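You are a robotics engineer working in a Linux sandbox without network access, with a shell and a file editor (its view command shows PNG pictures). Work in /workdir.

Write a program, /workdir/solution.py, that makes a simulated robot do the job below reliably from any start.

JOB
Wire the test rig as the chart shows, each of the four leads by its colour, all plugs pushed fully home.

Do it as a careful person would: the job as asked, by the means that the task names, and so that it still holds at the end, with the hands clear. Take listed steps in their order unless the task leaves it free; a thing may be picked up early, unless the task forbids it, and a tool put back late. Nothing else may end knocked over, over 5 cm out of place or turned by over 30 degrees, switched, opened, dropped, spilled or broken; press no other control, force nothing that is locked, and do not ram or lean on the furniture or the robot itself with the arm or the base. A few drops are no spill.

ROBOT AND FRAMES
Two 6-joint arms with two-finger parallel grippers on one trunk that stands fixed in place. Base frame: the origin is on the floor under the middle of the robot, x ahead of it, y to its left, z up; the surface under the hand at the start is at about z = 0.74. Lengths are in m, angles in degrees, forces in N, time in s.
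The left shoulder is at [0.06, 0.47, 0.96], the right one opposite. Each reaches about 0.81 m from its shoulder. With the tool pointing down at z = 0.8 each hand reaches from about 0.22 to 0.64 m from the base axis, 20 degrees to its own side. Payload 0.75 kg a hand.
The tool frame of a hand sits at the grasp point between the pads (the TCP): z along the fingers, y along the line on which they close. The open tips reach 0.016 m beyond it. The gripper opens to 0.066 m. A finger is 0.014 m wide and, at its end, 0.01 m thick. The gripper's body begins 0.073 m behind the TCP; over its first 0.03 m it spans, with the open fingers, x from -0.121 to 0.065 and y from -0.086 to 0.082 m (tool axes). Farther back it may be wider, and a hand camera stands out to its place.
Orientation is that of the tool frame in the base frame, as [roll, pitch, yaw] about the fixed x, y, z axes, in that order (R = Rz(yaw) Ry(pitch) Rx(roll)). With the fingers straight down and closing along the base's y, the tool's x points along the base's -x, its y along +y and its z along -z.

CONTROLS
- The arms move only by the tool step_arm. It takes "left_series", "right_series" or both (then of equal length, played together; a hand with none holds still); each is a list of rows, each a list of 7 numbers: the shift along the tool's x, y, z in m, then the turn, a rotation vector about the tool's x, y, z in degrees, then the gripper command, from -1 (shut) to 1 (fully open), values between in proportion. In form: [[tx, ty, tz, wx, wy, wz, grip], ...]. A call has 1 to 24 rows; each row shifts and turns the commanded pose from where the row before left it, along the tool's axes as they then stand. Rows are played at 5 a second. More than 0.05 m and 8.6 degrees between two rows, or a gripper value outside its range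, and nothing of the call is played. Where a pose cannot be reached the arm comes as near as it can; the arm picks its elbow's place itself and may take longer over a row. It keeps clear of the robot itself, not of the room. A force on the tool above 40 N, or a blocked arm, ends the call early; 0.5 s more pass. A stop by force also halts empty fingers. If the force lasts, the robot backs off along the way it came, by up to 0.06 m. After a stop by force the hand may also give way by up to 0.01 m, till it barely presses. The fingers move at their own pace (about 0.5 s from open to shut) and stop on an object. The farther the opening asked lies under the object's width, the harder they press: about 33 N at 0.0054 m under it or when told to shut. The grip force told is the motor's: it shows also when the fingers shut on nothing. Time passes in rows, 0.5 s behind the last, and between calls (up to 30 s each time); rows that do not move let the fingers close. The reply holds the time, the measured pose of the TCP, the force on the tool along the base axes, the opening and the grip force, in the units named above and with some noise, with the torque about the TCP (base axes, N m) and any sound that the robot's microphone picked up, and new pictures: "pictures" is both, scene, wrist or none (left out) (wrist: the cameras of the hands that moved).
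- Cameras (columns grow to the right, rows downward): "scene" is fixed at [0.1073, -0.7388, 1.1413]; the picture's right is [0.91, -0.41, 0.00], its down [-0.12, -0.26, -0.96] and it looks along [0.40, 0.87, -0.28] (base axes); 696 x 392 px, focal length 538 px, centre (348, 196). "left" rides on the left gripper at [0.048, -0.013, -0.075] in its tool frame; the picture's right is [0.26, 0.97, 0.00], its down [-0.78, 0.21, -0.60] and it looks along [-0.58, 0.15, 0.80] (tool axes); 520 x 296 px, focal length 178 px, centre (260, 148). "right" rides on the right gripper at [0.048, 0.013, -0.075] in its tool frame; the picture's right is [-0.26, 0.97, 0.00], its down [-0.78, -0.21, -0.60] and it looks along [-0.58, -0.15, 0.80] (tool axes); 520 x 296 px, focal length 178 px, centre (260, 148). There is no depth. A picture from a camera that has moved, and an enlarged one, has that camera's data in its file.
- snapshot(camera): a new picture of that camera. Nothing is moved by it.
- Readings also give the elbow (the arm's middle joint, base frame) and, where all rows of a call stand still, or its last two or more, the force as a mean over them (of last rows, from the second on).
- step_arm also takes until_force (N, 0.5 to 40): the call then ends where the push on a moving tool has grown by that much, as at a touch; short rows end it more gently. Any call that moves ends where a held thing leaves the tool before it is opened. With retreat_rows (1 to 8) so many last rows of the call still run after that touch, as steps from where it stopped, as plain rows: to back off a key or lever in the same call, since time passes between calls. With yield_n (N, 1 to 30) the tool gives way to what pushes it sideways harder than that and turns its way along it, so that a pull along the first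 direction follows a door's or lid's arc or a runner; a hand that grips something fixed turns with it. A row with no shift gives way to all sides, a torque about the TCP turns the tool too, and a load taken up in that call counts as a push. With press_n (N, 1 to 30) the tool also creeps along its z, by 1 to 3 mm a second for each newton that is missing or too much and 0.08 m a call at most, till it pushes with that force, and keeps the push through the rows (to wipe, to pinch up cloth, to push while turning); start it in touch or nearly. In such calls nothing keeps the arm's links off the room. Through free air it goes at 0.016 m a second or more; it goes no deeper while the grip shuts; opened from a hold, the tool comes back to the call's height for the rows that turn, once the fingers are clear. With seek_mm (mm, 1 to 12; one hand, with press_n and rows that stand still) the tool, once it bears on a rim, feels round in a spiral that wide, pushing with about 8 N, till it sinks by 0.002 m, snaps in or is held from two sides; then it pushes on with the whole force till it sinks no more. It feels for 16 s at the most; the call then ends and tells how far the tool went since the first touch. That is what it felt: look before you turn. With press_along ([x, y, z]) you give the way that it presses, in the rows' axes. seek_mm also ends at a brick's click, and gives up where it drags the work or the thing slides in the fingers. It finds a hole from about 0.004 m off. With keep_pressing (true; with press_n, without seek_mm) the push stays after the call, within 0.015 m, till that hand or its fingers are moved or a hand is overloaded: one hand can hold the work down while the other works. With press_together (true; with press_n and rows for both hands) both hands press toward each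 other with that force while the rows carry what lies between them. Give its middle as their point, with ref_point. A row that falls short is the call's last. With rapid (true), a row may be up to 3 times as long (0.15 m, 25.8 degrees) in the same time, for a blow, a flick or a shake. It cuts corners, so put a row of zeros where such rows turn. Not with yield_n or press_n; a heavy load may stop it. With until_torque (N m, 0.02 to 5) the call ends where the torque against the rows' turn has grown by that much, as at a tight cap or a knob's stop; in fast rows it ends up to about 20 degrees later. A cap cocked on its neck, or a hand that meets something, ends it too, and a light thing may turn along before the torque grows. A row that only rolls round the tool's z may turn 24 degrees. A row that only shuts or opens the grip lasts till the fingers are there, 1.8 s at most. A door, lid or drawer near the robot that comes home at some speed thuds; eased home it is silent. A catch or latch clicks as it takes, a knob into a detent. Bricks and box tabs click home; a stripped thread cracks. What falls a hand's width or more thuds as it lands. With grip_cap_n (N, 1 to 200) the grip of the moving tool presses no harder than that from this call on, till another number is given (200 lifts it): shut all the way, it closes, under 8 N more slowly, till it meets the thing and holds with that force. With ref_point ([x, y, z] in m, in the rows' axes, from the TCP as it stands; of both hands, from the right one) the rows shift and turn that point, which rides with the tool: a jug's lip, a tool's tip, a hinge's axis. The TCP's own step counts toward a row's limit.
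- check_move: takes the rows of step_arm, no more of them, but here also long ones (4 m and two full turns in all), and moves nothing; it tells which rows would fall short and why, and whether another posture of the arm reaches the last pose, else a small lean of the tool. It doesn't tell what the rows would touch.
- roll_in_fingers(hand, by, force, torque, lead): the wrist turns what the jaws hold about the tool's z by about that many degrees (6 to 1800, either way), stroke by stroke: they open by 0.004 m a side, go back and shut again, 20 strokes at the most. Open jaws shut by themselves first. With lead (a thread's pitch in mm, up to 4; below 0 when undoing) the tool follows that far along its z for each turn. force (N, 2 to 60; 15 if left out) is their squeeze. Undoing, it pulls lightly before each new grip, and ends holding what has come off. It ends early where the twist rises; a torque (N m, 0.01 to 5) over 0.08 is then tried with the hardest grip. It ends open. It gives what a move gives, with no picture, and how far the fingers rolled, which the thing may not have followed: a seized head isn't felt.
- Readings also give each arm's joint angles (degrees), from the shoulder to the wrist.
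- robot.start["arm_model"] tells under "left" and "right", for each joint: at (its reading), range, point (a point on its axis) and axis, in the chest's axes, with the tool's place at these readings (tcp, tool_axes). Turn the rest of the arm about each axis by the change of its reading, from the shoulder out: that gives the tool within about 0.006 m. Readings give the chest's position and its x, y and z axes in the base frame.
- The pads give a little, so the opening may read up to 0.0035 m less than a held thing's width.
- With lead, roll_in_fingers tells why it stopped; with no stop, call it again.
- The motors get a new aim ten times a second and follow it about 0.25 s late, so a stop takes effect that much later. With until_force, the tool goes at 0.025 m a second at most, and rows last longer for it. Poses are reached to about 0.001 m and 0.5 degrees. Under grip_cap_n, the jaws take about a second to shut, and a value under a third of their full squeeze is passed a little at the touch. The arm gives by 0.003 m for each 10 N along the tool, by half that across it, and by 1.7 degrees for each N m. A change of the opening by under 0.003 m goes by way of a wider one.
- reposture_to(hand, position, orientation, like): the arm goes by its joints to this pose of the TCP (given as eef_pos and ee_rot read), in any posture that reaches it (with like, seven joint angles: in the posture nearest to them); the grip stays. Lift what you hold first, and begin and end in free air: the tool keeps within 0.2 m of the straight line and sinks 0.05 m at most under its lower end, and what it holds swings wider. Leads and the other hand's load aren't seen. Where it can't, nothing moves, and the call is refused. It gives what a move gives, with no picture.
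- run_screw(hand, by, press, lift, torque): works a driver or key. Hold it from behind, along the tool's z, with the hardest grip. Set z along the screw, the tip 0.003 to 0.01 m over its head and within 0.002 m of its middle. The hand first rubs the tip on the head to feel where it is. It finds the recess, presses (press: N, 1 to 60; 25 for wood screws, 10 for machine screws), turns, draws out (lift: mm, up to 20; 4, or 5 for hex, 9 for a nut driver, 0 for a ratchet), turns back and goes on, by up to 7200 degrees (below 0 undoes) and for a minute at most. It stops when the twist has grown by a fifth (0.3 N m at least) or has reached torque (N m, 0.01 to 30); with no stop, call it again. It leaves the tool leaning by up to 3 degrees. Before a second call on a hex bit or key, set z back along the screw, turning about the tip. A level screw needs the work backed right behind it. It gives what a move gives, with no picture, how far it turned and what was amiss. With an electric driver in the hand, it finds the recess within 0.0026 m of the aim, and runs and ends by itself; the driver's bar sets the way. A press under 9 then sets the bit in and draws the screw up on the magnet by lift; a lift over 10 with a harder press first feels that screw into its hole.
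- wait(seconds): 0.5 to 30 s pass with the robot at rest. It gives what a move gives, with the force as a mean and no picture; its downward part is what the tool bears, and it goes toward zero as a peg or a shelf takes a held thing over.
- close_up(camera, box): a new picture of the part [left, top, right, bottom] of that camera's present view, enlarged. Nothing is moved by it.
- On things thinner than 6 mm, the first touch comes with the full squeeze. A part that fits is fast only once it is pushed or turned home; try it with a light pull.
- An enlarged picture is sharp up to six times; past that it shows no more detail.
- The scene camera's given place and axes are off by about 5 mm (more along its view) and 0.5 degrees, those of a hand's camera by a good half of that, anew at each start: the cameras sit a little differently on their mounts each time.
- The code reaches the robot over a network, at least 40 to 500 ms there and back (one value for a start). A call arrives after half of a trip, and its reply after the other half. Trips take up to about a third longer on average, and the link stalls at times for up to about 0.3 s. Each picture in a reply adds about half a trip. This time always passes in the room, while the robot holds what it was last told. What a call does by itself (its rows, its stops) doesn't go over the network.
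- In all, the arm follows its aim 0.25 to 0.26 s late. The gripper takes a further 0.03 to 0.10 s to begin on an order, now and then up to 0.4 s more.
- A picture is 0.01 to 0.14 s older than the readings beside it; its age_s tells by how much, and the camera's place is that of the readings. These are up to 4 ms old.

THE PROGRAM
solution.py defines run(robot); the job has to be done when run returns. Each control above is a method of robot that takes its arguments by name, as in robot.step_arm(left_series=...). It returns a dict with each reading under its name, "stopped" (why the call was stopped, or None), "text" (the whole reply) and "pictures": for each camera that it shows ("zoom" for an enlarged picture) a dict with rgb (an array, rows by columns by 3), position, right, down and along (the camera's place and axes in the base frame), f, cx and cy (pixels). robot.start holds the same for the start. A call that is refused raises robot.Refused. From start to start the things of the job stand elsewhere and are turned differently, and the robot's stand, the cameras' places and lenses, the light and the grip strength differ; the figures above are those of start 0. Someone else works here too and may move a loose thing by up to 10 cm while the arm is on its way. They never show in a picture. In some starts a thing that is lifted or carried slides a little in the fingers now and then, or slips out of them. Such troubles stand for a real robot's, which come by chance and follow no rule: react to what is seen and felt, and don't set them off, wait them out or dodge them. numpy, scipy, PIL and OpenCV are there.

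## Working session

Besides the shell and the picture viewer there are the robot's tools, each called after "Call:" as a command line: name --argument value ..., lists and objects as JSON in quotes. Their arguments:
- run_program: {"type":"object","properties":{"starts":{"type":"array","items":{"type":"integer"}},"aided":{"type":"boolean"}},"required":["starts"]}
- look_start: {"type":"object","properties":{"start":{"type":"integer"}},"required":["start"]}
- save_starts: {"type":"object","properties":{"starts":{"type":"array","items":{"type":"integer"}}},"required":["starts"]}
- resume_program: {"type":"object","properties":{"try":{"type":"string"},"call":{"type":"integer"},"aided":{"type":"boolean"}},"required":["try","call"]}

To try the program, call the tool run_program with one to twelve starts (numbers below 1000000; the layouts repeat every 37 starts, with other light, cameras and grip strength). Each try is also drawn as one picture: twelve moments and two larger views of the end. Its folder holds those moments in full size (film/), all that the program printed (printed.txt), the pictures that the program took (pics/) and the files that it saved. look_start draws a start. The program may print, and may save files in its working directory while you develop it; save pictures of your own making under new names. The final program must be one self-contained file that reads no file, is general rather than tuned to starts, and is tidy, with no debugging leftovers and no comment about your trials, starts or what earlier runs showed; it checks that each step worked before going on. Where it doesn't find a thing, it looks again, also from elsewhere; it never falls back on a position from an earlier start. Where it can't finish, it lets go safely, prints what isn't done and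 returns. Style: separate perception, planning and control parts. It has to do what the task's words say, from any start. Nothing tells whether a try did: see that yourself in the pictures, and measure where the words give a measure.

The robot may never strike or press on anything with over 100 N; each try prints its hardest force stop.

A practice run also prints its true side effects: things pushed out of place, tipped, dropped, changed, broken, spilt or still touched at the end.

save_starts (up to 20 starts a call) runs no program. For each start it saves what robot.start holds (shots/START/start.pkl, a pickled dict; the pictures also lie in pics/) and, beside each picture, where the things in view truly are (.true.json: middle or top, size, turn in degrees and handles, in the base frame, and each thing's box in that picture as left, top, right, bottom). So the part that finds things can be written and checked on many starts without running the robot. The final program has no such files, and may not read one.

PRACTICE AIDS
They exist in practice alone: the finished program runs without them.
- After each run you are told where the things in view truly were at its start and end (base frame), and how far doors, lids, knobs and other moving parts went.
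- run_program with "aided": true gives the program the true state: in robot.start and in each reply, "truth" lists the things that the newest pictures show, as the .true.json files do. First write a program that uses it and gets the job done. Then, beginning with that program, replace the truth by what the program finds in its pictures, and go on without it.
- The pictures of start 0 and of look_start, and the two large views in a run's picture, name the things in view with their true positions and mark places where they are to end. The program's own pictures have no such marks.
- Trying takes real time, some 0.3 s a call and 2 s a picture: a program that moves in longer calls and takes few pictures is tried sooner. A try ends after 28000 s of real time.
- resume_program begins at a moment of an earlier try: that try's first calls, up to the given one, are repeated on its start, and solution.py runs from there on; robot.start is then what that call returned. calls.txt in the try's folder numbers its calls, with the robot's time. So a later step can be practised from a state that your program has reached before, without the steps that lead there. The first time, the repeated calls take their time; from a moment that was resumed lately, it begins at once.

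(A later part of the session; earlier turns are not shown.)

Call:
run_program --starts '[300,301,302,303,304,305,306,307,308,309,310,311]'

```text
start 300: the program ran to its end; ended at 415 s after 384 calls; force stops 0; side effects: none; picture: runs/046_start300/film.png
truly, at the start (base frame, m): red test lead middle [0.325, 0.238, 0.743]; red banana plug middle [0.439, 0.247, 0.745], turned -102.0 degrees; red banana plug middle [0.425, 0.184, 0.745], turned -102.0 degrees; black test lead middle [0.304, 0.009, 0.743]; black banana plug middle [0.413, 0.041, 0.745], turned -90.0 degrees; black banana plug middle [0.414, -0.023, 0.745], turned -90.0 degrees; white test lead middle [0.326, -0.032, 0.742]; white wide plug middle [0.429, 0.008, 0.744], turned -85.0 degrees; white narrow plug middle [0.434, -0.055, 0.743], turned -85.0 degrees; orange test lead middle [0.292, -0.165, 0.742]; orange wide plug middle [0.398, -0.134, 0.744], turned -91.0 degrees; orange narrow plug middle [0.397, -0.198, 0.743], turned -91.0 degrees; small mid-frame middle [0.421, -0.386, 0.754], turned -90.0 degrees; yellow-banded battery middle [0.567, -0.386, 0.753], turned -90.0 degrees; pocketed screen frame middle [0.421, -0.478, 0.754], turned -90.0 degrees
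truly, at the end (base frame, m): red test lead middle [0.389, 0.217, 0.76]; red banana plug middle [0.494, 0.275, 0.78], turned -90.0 degrees; red banana plug middle [0.495, 0.154, 0.78], turned -90.0 degrees; black test lead middle [0.409, 0.19, 0.766]; black banana plug middle [0.494, 0.235, 0.78], turned -90.0 degrees; black banana plug middle [0.494, 0.114, 0.78], turned -90.0 degrees; white test lead middle [0.389, 0.028, 0.761]; white wide plug middle [0.493, 0.07, 0.78], turned -90.0 degrees; white narrow plug middle [0.492, -0.016, 0.779], turned -90.0 degrees; orange test lead middle [0.39, -0.11, 0.762]; orange wide plug middle [0.493, -0.056, 0.78], turned -90.0 degrees; orange narrow plug middle [0.492, -0.165, 0.78], turned -90.0 degrees; small mid-frame middle [0.421, -0.386, 0.754], turned -90.0 degrees; pocketed screen frame middle [0.421, -0.478, 0.754], turned -90.0 degrees; black contact bar middle [0.435, 0.49, 0.751], turned -90.0 degrees; yellow-banded battery middle [0.567, -0.386, 0.753], turned -90.0 degrees
All eight plugs are home.

start 301: the program ran to its end; ended at 487 s after 422 calls; force stops 0; side effects: none; picture: runs/046_start301/film.png
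truly, at the start (base frame, m): red test lead middle [0.305, 0.268, 0.743]; red banana plug middle [0.393, 0.341, 0.745], turned -67.0 degrees; red banana plug middle [0.418, 0.282, 0.745], turned -67.0 degrees; black test lead middle [0.253, 0.234, 0.743]; black banana plug middle [0.366, 0.22, 0.745], turned -114.0 degrees; black banana plug middle [0.341, 0.16, 0.745], turned -114.0 degrees; white test lead middle [0.319, 0.034, 0.742]; white wide plug middle [0.412, 0.094, 0.744], turned -74.0 degrees; white narrow plug middle [0.429, 0.033, 0.743], turned -74.0 degrees; orange test lead middle [0.271, -0.076, 0.742]; orange wide plug middle [0.364, -0.015, 0.744], turned -73.0 degrees; orange narrow plug middle [0.382, -0.076, 0.743], turned -73.0 degrees; black contact bar middle [0.385, 0.59, 0.751], turned -90.0 degrees; yellow torch module middle [0.45, 0.59, 0.751], turned -90.0 degrees; small mid-frame middle [0.371, -0.286, 0.754], turned -90.0 degrees; green charger board middle [0.385, 0.66, 0.755], turned -90.0 degrees
truly, at the end (base frame, m): red test lead middle [0.338, 0.316, 0.762]; red banana plug middle [0.444, 0.375, 0.78], turned -90.0 degrees; red banana plug middle [0.444, 0.254, 0.78], turned -90.0 degrees; black test lead middle [0.339, 0.275, 0.761]; black banana plug middle [0.444, 0.335, 0.78], turned -90.0 degrees; black banana plug middle [0.444, 0.214, 0.78], turned -90.0 degrees; white test lead middle [0.339, 0.128, 0.761]; white wide plug middle [0.443, 0.17, 0.78], turned -90.0 degrees; white narrow plug middle [0.442, 0.084, 0.78], turned -90.0 degrees; orange test lead middle [0.34, -0.011, 0.762]; orange wide plug middle [0.443, 0.044, 0.78], turned -90.0 degrees; orange narrow plug middle [0.442, -0.065, 0.78], turned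 -90.0 degrees; pocketed screen frame middle [0.371, -0.378, 0.754], turned -90.0 degrees; small mid-frame middle [0.371, -0.286, 0.754], turned -90.0 degrees; blue back cover middle [0.521, -0.378, 0.755], turned -90.0 degrees; yellow torch module middle [0.45, 0.59, 0.751], turned -90.0 degrees
All eight plugs are home.

start 302: the program ran to its end; ended at 701 s after 605 calls; force stops 0; side effects: none; picture: runs/046_start302/film.png
truly, at the start (base frame, m): red test lead middle [0.335, 0.269, 0.743]; red banana plug middle [0.449, 0.272, 0.745], turned -105.0 degrees; red banana plug middle [0.432, 0.21, 0.745], turned -105.0 degrees; black test lead middle [0.281, 0.091, 0.743]; black banana plug middle [0.388, 0.133, 0.745], turned -85.0 degrees; black banana plug middle [0.393, 0.069, 0.745], turned -85.0 degrees; white test lead middle [0.352, 0.022, 0.742]; white wide plug middle [0.468, 0.011, 0.744], turned -128.0 degrees; white narrow plug middle [0.428, -0.039, 0.743], turned -128.0 degrees; orange test lead middle [0.344, -0.09, 0.742]; orange wide plug middle [0.452, -0.112, 0.744], turned -118.0 degrees; orange narrow plug middle [0.422, -0.168, 0.743], turned -118.0 degrees; black contact bar middle [0.435, 0.49, 0.751], turned -90.0 degrees; yellow torch module middle [0.5, 0.49, 0.751], turned -90.0 degrees; green charger board middle [0.435, 0.56, 0.755], turned -90.0 degrees; blue charge display middle [0.5, 0.55, 0.75], turned -90.0 degrees
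truly, at the end (base frame, m): red test lead middle [0.389, 0.215, 0.761]; red banana plug middle [0.494, 0.275, 0.78], turned -90.0 degrees; red banana plug middle [0.494, 0.154, 0.78], turned -90.0 degrees; black test lead middle [0.389, 0.174, 0.762]; black banana plug middle [0.495, 0.235, 0.78], turned -90.0 degrees; black banana plug middle [0.494, 0.114, 0.78], turned -90.0 degrees; white test lead middle [0.395, -0.001, 0.764]; white wide plug middle [0.492, 0.07, 0.78], turned -90.0 degrees; white narrow plug middle [0.492, -0.016, 0.779], turned -90.0 degrees; orange test lead middle [0.39, -0.111, 0.761]; orange wide plug middle [0.493, -0.056, 0.78], turned -90.0 degrees; orange narrow plug middle [0.492, -0.165, 0.78], turned -90.0 degrees; small mid-frame middle [0.421, -0.386, 0.754], turned -90.0 degrees; pocketed screen frame middle [0.421, -0.478, 0.754], turned -90.0 degrees; yellow torch module middle [0.5, 0.49, 0.751], turned -90.0 degrees; yellow-banded battery middle [0.567, -0.386, 0.753], turned -90.0 degrees
METER IN: the plug has slid too far in the fingers
METER IN: the plug has slid too far in the fingers
BOOT JIG -: the plug does not show in the fingers
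METER IN: the plug has slid too far in the fingers
All eight plugs are home.

start 303: the program ran to its end; ended at 515 s after 408 calls; force stops 1, the hardest at 40 N; side effects: none; picture: runs/046_start303/film.png
truly, at the start (base frame, m): red test lead middle [0.366, 0.419, 0.743]; red banana plug middle [0.48, 0.404, 0.745], turned -114.0 degrees; red banana plug middle [0.454, 0.345, 0.745], turned -114.0 degrees; black test lead middle [0.352, 0.257, 0.743]; black banana plug middle [0.466, 0.272, 0.745], turned -99.0 degrees; black banana plug middle [0.456, 0.208, 0.745], turned -99.0 degrees; white test lead middle [0.375, -0.012, 0.745]; white wide plug middle [0.471, 0.042, 0.744], turned -78.0 degrees; white narrow plug middle [0.484, -0.021, 0.743], turned -78.0 degrees; orange test lead middle [0.254, 0.042, 0.742]; orange wide plug middle [0.365, 0.03, 0.744], turned -113.0 degrees; orange narrow plug middle [0.34, -0.029, 0.743], turned -113.0 degrees; black contact bar middle [0.435, 0.54, 0.751], turned -90.0 degrees; yellow torch module middle [0.5, 0.54, 0.751], turned -90.0 degrees; green charger board middle [0.435, 0.61, 0.755], turned -90.0 degrees; blue charge display middle [0.5, 0.6, 0.75], turned -90.0 degrees
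truly, at the end (base frame, m): red test lead middle [0.388, 0.264, 0.762]; red banana plug middle [0.494, 0.325, 0.78], turned -90.0 degrees; red banana plug middle [0.494, 0.204, 0.78], turned -90.0 degrees; black test lead middle [0.389, 0.224, 0.761]; black banana plug middle [0.494, 0.285, 0.78], turned -90.0 degrees; black banana plug middle [0.494, 0.164, 0.78], turned -90.0 degrees; white test lead middle [0.396, 0.05, 0.767]; white wide plug middle [0.492, 0.12, 0.78], turned -90.0 degrees; white narrow plug middle [0.492, 0.034, 0.779], turned -89.0 degrees; orange test lead middle [0.39, -0.057, 0.762]; orange wide plug middle [0.493, -0.005, 0.78], turned -90.0 degrees; orange narrow plug middle [0.492, -0.115, 0.78], turned -90.0 degrees; pocketed screen frame middle [0.421, -0.428, 0.754], turned -90.0 degrees; small mid-frame middle [0.421, -0.336, 0.754], turned -90.0 degrees; black contact bar middle [0.435, 0.54, 0.751], turned -90.0 degrees; yellow torch module middle [0.5, 0.54, 0.751], turned -90.0 degrees
METER OUT: the fingers came down on something
All eight plugs are home.

start 304: the program ran to its end; ended at 477 s after 386 calls; force stops 0; side effects: none; picture: runs/046_start304/film.png
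truly, at the start (base frame, m): red test lead middle [0.302, 0.278, 0.743]; red banana plug middle [0.416, 0.28, 0.745], turned -106.0 degrees; red banana plug middle [0.399, 0.218, 0.745], turned -106.0 degrees; black test lead middle [0.261, 0.083, 0.743]; black banana plug middle [0.369, 0.123, 0.745], turned -86.0 degrees; black banana plug middle [0.373, 0.059, 0.745], turned -86.0 degrees; white test lead middle [0.259, -0.084, 0.742]; white wide plug middle [0.363, -0.044, 0.744], turned -86.0 degrees; white narrow plug middle [0.367, -0.108, 0.743], turned -86.0 degrees; orange test lead middle [0.289, -0.174, 0.742]; orange wide plug middle [0.398, -0.156, 0.744], turned -98.0 degrees; orange narrow plug middle [0.389, -0.219, 0.743], turned -98.0 degrees; wiring chart middle [0.699, -0.009, 0.873], turned -89.0 degrees; black contact bar middle [0.385, 0.44, 0.751], turned -90.0 degrees; yellow torch module middle [0.45, 0.44, 0.751], turned -90.0 degrees; small mid-frame middle [0.371, -0.436, 0.754], turned -90.0 degrees
truly, at the end (base frame, m): red test lead middle [0.339, 0.163, 0.762]; red banana plug middle [0.444, 0.225, 0.78], turned -90.0 degrees; red banana plug middle [0.444, 0.104, 0.78], turned -90.0 degrees; black test lead middle [0.339, 0.124, 0.761]; black banana plug middle [0.444, 0.185, 0.78], turned -90.0 degrees; black banana plug middle [0.444, 0.064, 0.78], turned -90.0 degrees; white test lead middle [0.339, -0.022, 0.761]; white wide plug middle [0.443, 0.02, 0.78], turned -90.0 degrees; white narrow plug middle [0.442, -0.066, 0.78], turned -90.0 degrees; orange test lead middle [0.34, -0.161, 0.762]; orange wide plug middle [0.443, -0.106, 0.78], turned -90.0 degrees; orange narrow plug middle [0.442, -0.215, 0.78], turned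 -90.0 degrees; small mid-frame middle [0.371, -0.436, 0.754], turned -90.0 degrees; black contact bar middle [0.385, 0.44, 0.751], turned -90.0 degrees; pocketed screen frame middle [0.371, -0.528, 0.754], turned -90.0 degrees; green charger board middle [0.385, 0.51, 0.755], turned -90.0 degrees
All eight plugs are home.

start 305: the program ran to its end; ended at 526 s after 412 calls; force stops 0; side effects: none; picture: runs/046_start305/film.png
truly, at the start (base frame, m): red test lead middle [0.359, 0.242, 0.743]; red banana plug middle [0.438, 0.324, 0.745], turned -60.0 degrees; red banana plug middle [0.47, 0.269, 0.745], turned -60.0 degrees; black test lead middle [0.309, 0.043, 0.743]; black banana plug middle [0.392, 0.119, 0.745], turned -64.0 degrees; black banana plug middle [0.422, 0.066, 0.745], turned -66.0 degrees; white test lead middle [0.288, -0.027, 0.744]; white wide plug middle [0.4, -0.055, 0.744], turned -115.0 degrees; white narrow plug middle [0.374, -0.065, 0.743], turned -94.0 degrees; orange test lead middle [0.37, -0.169, 0.742]; orange wide plug middle [0.481, -0.178, 0.744], turned -111.0 degrees; orange narrow plug middle [0.457, -0.238, 0.743], turned -111.0 degrees; small mid-frame middle [0.421, -0.386, 0.754], turned -90.0 degrees; wiring chart middle [0.752, 0.016, 0.873], turned -91.0 degrees
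truly, at the end (base frame, m): red test lead middle [0.389, 0.212, 0.761]; red banana plug middle [0.494, 0.275, 0.78], turned -90.0 degrees; red banana plug middle [0.494, 0.154, 0.78], turned -90.0 degrees; black test lead middle [0.389, 0.175, 0.763]; black banana plug middle [0.494, 0.235, 0.78], turned -90.0 degrees; black banana plug middle [0.494, 0.114, 0.78], turned -90.0 degrees; white test lead middle [0.389, 0.027, 0.762]; white wide plug middle [0.492, 0.07, 0.78], turned -90.0 degrees; white narrow plug middle [0.492, -0.015, 0.78], turned -90.0 degrees; orange test lead middle [0.39, -0.109, 0.762]; orange wide plug middle [0.493, -0.055, 0.78], turned -90.0 degrees; orange narrow plug middle [0.492, -0.165, 0.78], turned -90.0 degrees; small mid-frame middle [0.421, -0.386, 0.754], turned -90.0 degrees; pocketed screen frame middle [0.421, -0.478, 0.754], turned -90.0 degrees; black contact bar middle [0.435, 0.49, 0.751], turned -90.0 degrees; green charger board middle [0.435, 0.56, 0.755], turned -90.0 degrees
METER IN: the plug has slid too far in the fingers
All eight plugs are home.

start 306: the program ran to its end; ended at 458 s after 382 calls; force stops 0; side effects: none; picture: runs/046_start306/film.png
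truly, at the start (base frame, m): red test lead middle [0.359, 0.328, 0.743]; red banana plug middle [0.467, 0.29, 0.745], turned -126.0 degrees; red banana plug middle [0.429, 0.238, 0.745], turned -126.0 degrees; black test lead middle [0.286, 0.155, 0.743]; black banana plug middle [0.396, 0.185, 0.745], turned -91.0 degrees; black banana plug middle [0.395, 0.121, 0.745], turned -91.0 degrees; white test lead middle [0.285, 0.026, 0.742]; white wide plug middle [0.395, 0.04, 0.744], turned -100.0 degrees; white narrow plug middle [0.383, -0.023, 0.743], turned -100.0 degrees; orange test lead middle [0.358, -0.163, 0.742]; orange wide plug middle [0.464, -0.129, 0.744], turned -89.0 degrees; orange narrow plug middle [0.464, -0.193, 0.743], turned -89.0 degrees; black contact bar middle [0.435, 0.54, 0.751], turned -90.0 degrees; yellow torch module middle [0.5, 0.54, 0.751], turned -90.0 degrees; green charger board middle [0.435, 0.61, 0.755], turned -90.0 degrees; blue charge display middle [0.5, 0.6, 0.75], turned -90.0 degrees
truly, at the end (base frame, m): red test lead middle [0.389, 0.267, 0.761]; red banana plug middle [0.494, 0.325, 0.78], turned -90.0 degrees; red banana plug middle [0.494, 0.204, 0.78], turned -90.0 degrees; black test lead middle [0.389, 0.224, 0.762]; black banana plug middle [0.494, 0.285, 0.78], turned -90.0 degrees; black banana plug middle [0.495, 0.164, 0.78], turned -90.0 degrees; white test lead middle [0.389, 0.078, 0.762]; white wide plug middle [0.493, 0.12, 0.78], turned -90.0 degrees; white narrow plug middle [0.492, 0.034, 0.78], turned -90.0 degrees; orange test lead middle [0.39, -0.059, 0.761]; orange wide plug middle [0.493, -0.006, 0.78], turned -90.0 degrees; orange narrow plug middle [0.492, -0.115, 0.78], turned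 -90.0 degrees; pocketed screen frame middle [0.421, -0.428, 0.754], turned -90.0 degrees; small mid-frame middle [0.421, -0.336, 0.754], turned -90.0 degrees; blue back cover middle [0.571, -0.428, 0.755], turned -90.0 degrees; yellow-banded battery middle [0.567, -0.336, 0.753], turned -90.0 degrees
All eight plugs are home.

start 307: the program ran to its end; ended at 499 s after 433 calls; force stops 0; side effects: none; picture: runs/046_start307/film.png
truly, at the start (base frame, m): red test lead middle [0.291, 0.24, 0.743]; red banana plug middle [0.403, 0.264, 0.745], turned -94.0 degrees; red banana plug middle [0.398, 0.2, 0.745], turned -94.0 degrees; black test lead middle [0.331, 0.09, 0.743]; black banana plug middle [0.435, 0.136, 0.745], turned -82.0 degrees; black banana plug middle [0.444, 0.072, 0.745], turned -82.0 degrees; white test lead middle [0.352, 0.011, 0.745]; white wide plug middle [0.462, 0.01, 0.744], turned -108.0 degrees; white narrow plug middle [0.442, -0.051, 0.743], turned -108.0 degrees; orange test lead middle [0.219, -0.031, 0.742]; orange wide plug middle [0.328, -0.011, 0.744], turned -96.0 degrees; orange narrow plug middle [0.321, -0.074, 0.743], turned -96.0 degrees; small mid-frame middle [0.421, -0.386, 0.754], turned -90.0 degrees; black contact bar middle [0.435, 0.49, 0.751], turned -90.0 degrees; green charger board middle [0.435, 0.56, 0.755], turned -90.0 degrees; yellow-banded battery middle [0.567, -0.386, 0.753], turned -90.0 degrees
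truly, at the end (base frame, m): red test lead middle [0.389, 0.215, 0.761]; red banana plug middle [0.494, 0.275, 0.78], turned -90.0 degrees; red banana plug middle [0.494, 0.154, 0.78], turned -90.0 degrees; black test lead middle [0.389, 0.174, 0.762]; black banana plug middle [0.494, 0.235, 0.78], turned -90.0 degrees; black banana plug middle [0.494, 0.114, 0.78], turned -90.0 degrees; white test lead middle [0.394, 0.004, 0.765]; white wide plug middle [0.493, 0.07, 0.78], turned -90.0 degrees; white narrow plug middle [0.492, -0.016, 0.78], turned -90.0 degrees; orange test lead middle [0.391, -0.101, 0.762]; orange wide plug middle [0.493, -0.056, 0.78], turned -90.0 degrees; orange narrow plug middle [0.492, -0.165, 0.78], turned -90.0 degrees; small mid-frame middle [0.421, -0.386, 0.754], turned -90.0 degrees; pocketed screen frame middle [0.421, -0.478, 0.754], turned -90.0 degrees; yellow-banded battery middle [0.567, -0.386, 0.753], turned -90.0 degrees; blue back cover middle [0.571, -0.478, 0.755], turned -90.0 degrees
All eight plugs are home.

start 308: the program ran to its end; ended at 473 s after 392 calls; force stops 0; side effects: none; picture: runs/046_start308/film.png
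truly, at the start (base frame, m): red test lead middle [0.343, 0.274, 0.743]; red banana plug middle [0.455, 0.254, 0.745], turned -116.0 degrees; red banana plug middle [0.427, 0.197, 0.745], turned -116.0 degrees; black test lead middle [0.307, 0.156, 0.743]; black banana plug middle [0.413, 0.112, 0.745], turned -129.0 degrees; black banana plug middle [0.372, 0.062, 0.745], turned -129.0 degrees; white test lead middle [0.346, -0.008, 0.743]; white wide plug middle [0.46, -0.003, 0.744], turned -112.0 degrees; white narrow plug middle [0.436, -0.062, 0.743], turned -112.0 degrees; orange test lead middle [0.243, -0.071, 0.742]; orange wide plug middle [0.348, -0.032, 0.744], turned -87.0 degrees; orange narrow plug middle [0.351, -0.096, 0.743], turned -87.0 degrees
truly, at the end (base frame, m): red test lead middle [0.389, 0.215, 0.761]; red banana plug middle [0.494, 0.275, 0.78], turned -90.0 degrees; red banana plug middle [0.494, 0.154, 0.78], turned -90.0 degrees; black test lead middle [0.389, 0.175, 0.763]; black banana plug middle [0.494, 0.235, 0.78], turned -90.0 degrees; black banana plug middle [0.494, 0.114, 0.78], turned -90.0 degrees; white test lead middle [0.396, -0.003, 0.764]; white wide plug middle [0.492, 0.07, 0.78], turned -90.0 degrees; white narrow plug middle [0.492, -0.016, 0.78], turned -90.0 degrees; orange test lead middle [0.39, -0.105, 0.762]; orange wide plug middle [0.493, -0.055, 0.78], turned -90.0 degrees; orange narrow plug middle [0.492, -0.164, 0.78], turned -90.0 degrees; small mid-frame middle [0.421, -0.386, 0.754], turned -90.0 degrees; pocketed screen frame middle [0.421, -0.478, 0.754], turned -90.0 degrees; yellow torch module middle [0.5, 0.49, 0.751], turned -90.0 degrees; yellow-banded battery middle [0.567,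 -0.386, 0.753], turned -90.0 degrees
All eight plugs are home.

start 309: the program ran to its end; ended at 427 s after 388 calls; force stops 0; side effects: none; picture: runs/046_start309/film.png
truly, at the start (base frame, m): red test lead middle [0.246, 0.189, 0.743]; red banana plug middle [0.359, 0.204, 0.745], turned -99.0 degrees; red banana plug middle [0.349, 0.14, 0.745], turned -99.0 degrees; black test lead middle [0.234, -0.008, 0.743]; black banana plug middle [0.319, 0.068, 0.745], turned -64.0 degrees; black banana plug middle [0.347, 0.01, 0.745], turned -64.0 degrees; white test lead middle [0.226, -0.092, 0.742]; white wide plug middle [0.325, -0.041, 0.744], turned -80.0 degrees; white narrow plug middle [0.336, -0.105, 0.743], turned -80.0 degrees; orange test lead middle [0.321, -0.218, 0.742]; orange wide plug middle [0.432, -0.218, 0.744], turned -107.0 degrees; orange narrow plug middle [0.414, -0.279, 0.743], turned -107.0 degrees; black contact bar middle [0.385, 0.44, 0.751], turned -90.0 degrees; small mid-frame middle [0.371, -0.436, 0.754], turned -90.0 degrees; wiring chart middle [0.728, 0.077, 0.873], turned -91.0 degrees; yellow torch module middle [0.45, 0.44, 0.751], turned -90.0 degrees
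truly, at the end (base frame, m): red test lead middle [0.339, 0.164, 0.761]; red banana plug middle [0.444, 0.225, 0.78], turned -90.0 degrees; red banana plug middle [0.444, 0.104, 0.78], turned -90.0 degrees; black test lead middle [0.338, 0.122, 0.764]; black banana plug middle [0.444, 0.185, 0.78], turned -90.0 degrees; black banana plug middle [0.444, 0.064, 0.78], turned -90.0 degrees; white test lead middle [0.339, -0.022, 0.762]; white wide plug middle [0.443, 0.02, 0.78], turned -90.0 degrees; white narrow plug middle [0.442, -0.066, 0.78], turned -90.0 degrees; orange test lead middle [0.34, -0.159, 0.762]; orange wide plug middle [0.443, -0.106, 0.78], turned -90.0 degrees; orange narrow plug middle [0.442, -0.215, 0.78], turned -90.0 degrees; small mid-frame middle [0.371, -0.436, 0.754], turned -90.0 degrees; black contact bar middle [0.385, 0.44, 0.751], turned -90.0 degrees; pocketed screen frame middle [0.371, -0.528, 0.754], turned -90.0 degrees; green charger board middle [0.385, 0.51, 0.755], turned -90.0 degrees
All eight plugs are home.

start 310: the program ran to its end; ended at 535 s after 416 calls; force stops 0; side effects: none; picture: runs/046_start310/film.png
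truly, at the start (base frame, m): red test lead middle [0.366, 0.369, 0.743]; red banana plug middle [0.479, 0.357, 0.745], turned -112.0 degrees; red banana plug middle [0.455, 0.298, 0.745], turned -112.0 degrees; black test lead middle [0.311, 0.22, 0.743]; black banana plug middle [0.425, 0.216, 0.745], turned -108.0 degrees; black banana plug middle [0.405, 0.156, 0.745], turned -108.0 degrees; white test lead middle [0.298, 0.031, 0.742]; white wide plug middle [0.404, 0.064, 0.744], turned -90.0 degrees; white narrow plug middle [0.404, 0.0, 0.743], turned -90.0 degrees; orange test lead middle [0.35, -0.034, 0.742]; orange wide plug middle [0.468, -0.029, 0.744], turned -121.0 degrees; orange narrow plug middle [0.435, -0.084, 0.743], turned -121.0 degrees; black contact bar middle [0.435, 0.54, 0.751], turned -90.0 degrees; yellow torch module middle [0.5, 0.54, 0.751], turned -90.0 degrees; green charger board middle [0.435, 0.61, 0.755], turned -90.0 degrees; blue charge display middle [0.5, 0.6, 0.75], turned -90.0 degrees
truly, at the end (base frame, m): red test lead middle [0.389, 0.267, 0.761]; red banana plug middle [0.494, 0.325, 0.78], turned -90.0 degrees; red banana plug middle [0.494, 0.204, 0.78], turned -90.0 degrees; black test lead middle [0.389, 0.224, 0.762]; black banana plug middle [0.494, 0.285, 0.78], turned -90.0 degrees; black banana plug middle [0.494, 0.164, 0.78], turned -90.0 degrees; white test lead middle [0.389, 0.079, 0.76]; white wide plug middle [0.492, 0.12, 0.78], turned -90.0 degrees; white narrow plug middle [0.492, 0.034, 0.779], turned -90.0 degrees; orange test lead middle [0.394, -0.083, 0.762]; orange wide plug middle [0.493, -0.005, 0.78], turned -90.0 degrees; orange narrow plug middle [0.492, -0.115, 0.78], turned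 -90.0 degrees; pocketed screen frame middle [0.421, -0.428, 0.754], turned -90.0 degrees; small mid-frame middle [0.421, -0.336, 0.754], turned -90.0 degrees; black contact bar middle [0.435, 0.54, 0.751], turned -90.0 degrees; yellow torch module middle [0.5, 0.54, 0.751], turned -90.0 degrees
All eight plugs are home.

start 311: the program ran to its end; ended at 613 s after 523 calls; force stops 0; side effects: none; picture: runs/046_start311/film.png
truly, at the start (base frame, m): red test lead middle [0.37, 0.258, 0.743]; red banana plug middle [0.479, 0.226, 0.745], turned -122.0 degrees; red banana plug middle [0.445, 0.172, 0.745], turned -122.0 degrees; black test lead middle [0.318, 0.022, 0.743]; black banana plug middle [0.432, 0.029, 0.745], turned -103.0 degrees; black banana plug middle [0.418, -0.034, 0.745], turned -103.0 degrees; white test lead middle [0.274, -0.147, 0.743]; white wide plug middle [0.365, -0.086, 0.744], turned -73.0 degrees; white narrow plug middle [0.387, -0.146, 0.743], turned -74.0 degrees; orange test lead middle [0.268, -0.184, 0.743]; orange wide plug middle [0.386, -0.209, 0.744], turned -115.0 degrees; orange narrow plug middle [0.337, -0.256, 0.743], turned -110.0 degrees; small mid-frame middle [0.421, -0.486, 0.754], turned -90.0 degrees; black contact bar middle [0.435, 0.39, 0.751], turned -90.0 degrees; yellow torch module middle [0.5, 0.39, 0.751], turned -90.0 degrees
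truly, at the end (base frame, m): red test lead middle [0.389, 0.114, 0.763]; red banana plug middle [0.494, 0.175, 0.78], turned -90.0 degrees; red banana plug middle [0.495, 0.054, 0.78], turned -90.0 degrees; black test lead middle [0.389, 0.076, 0.761]; black banana plug middle [0.495, 0.135, 0.78], turned -90.0 degrees; black banana plug middle [0.494, 0.014, 0.78], turned -90.0 degrees; white test lead middle [0.395, -0.099, 0.764]; white wide plug middle [0.493, -0.03, 0.78], turned -90.0 degrees; white narrow plug middle [0.492, -0.116, 0.78], turned -90.0 degrees; orange test lead middle [0.391, -0.202, 0.762]; orange wide plug middle [0.493, -0.156, 0.78], turned -90.0 degrees; orange narrow plug middle [0.492, -0.265, 0.78], turned -90.0 degrees; small mid-frame middle [0.421, -0.486, 0.754], turned -90.0 degrees; pocketed screen frame middle [0.421, -0.578, 0.754], turned -90.0 degrees; yellow-banded battery middle [0.567, -0.486, 0.753], turned -90.0 degrees; blue back cover middle [0.571, -0.578, 0.755], turned -90.0 degrees
All eight plugs are home.
```

```bash
cd /workdir; cat dev/verify.py | head -30; python dev/verify.py 046 2>&1 | tail -14; ls runs/046_start302 runs/046_start302/film | head -40
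```

```text
"""verify.py RUNPREFIX: list prints and troubles"""
import sys,glob
for d in sorted(glob.glob(f'/workdir/runs/{sys.argv[1]}*')):
    print(d.split('/')[-1], open(d+'/printed.txt').read().strip().replace('\n',' | ')[:300])
046_start300 All eight plugs are home.
046_start301 All eight plugs are home.
046_start302 METER IN: the plug has slid too far in the fingers | METER IN: the plug has slid too far in the fingers | BOOT JIG -: the plug does not show in the fingers | METER IN: the plug has slid too far in the fingers | All eight plugs are home.
046_start303 METER OUT: the fingers came down on something | All eight plugs are home.
046_start304 All eight plugs are home.
046_start305 METER IN: the plug has slid too far in the fingers | All eight plugs are home.
046_start306 All eight plugs are home.
046_start307 All eight plugs are home.
046_start308 All eight plugs are home.
046_start309 All eight plugs are home.
046_start310 All eight plugs are home.
046_start311 All eight plugs are home.
runs/046_start302:
calls.txt
film
film.png
pics
printed.txt
solution.py

runs/046_start302/film:
00_0s.png
01_38s.png
02_61s.png
03_96s.png
04_136s.png
05_169s.png
06_239s.png
07_296s.png
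08_409s.png
09_565s.png
10_628s.png
11_701s.png
```

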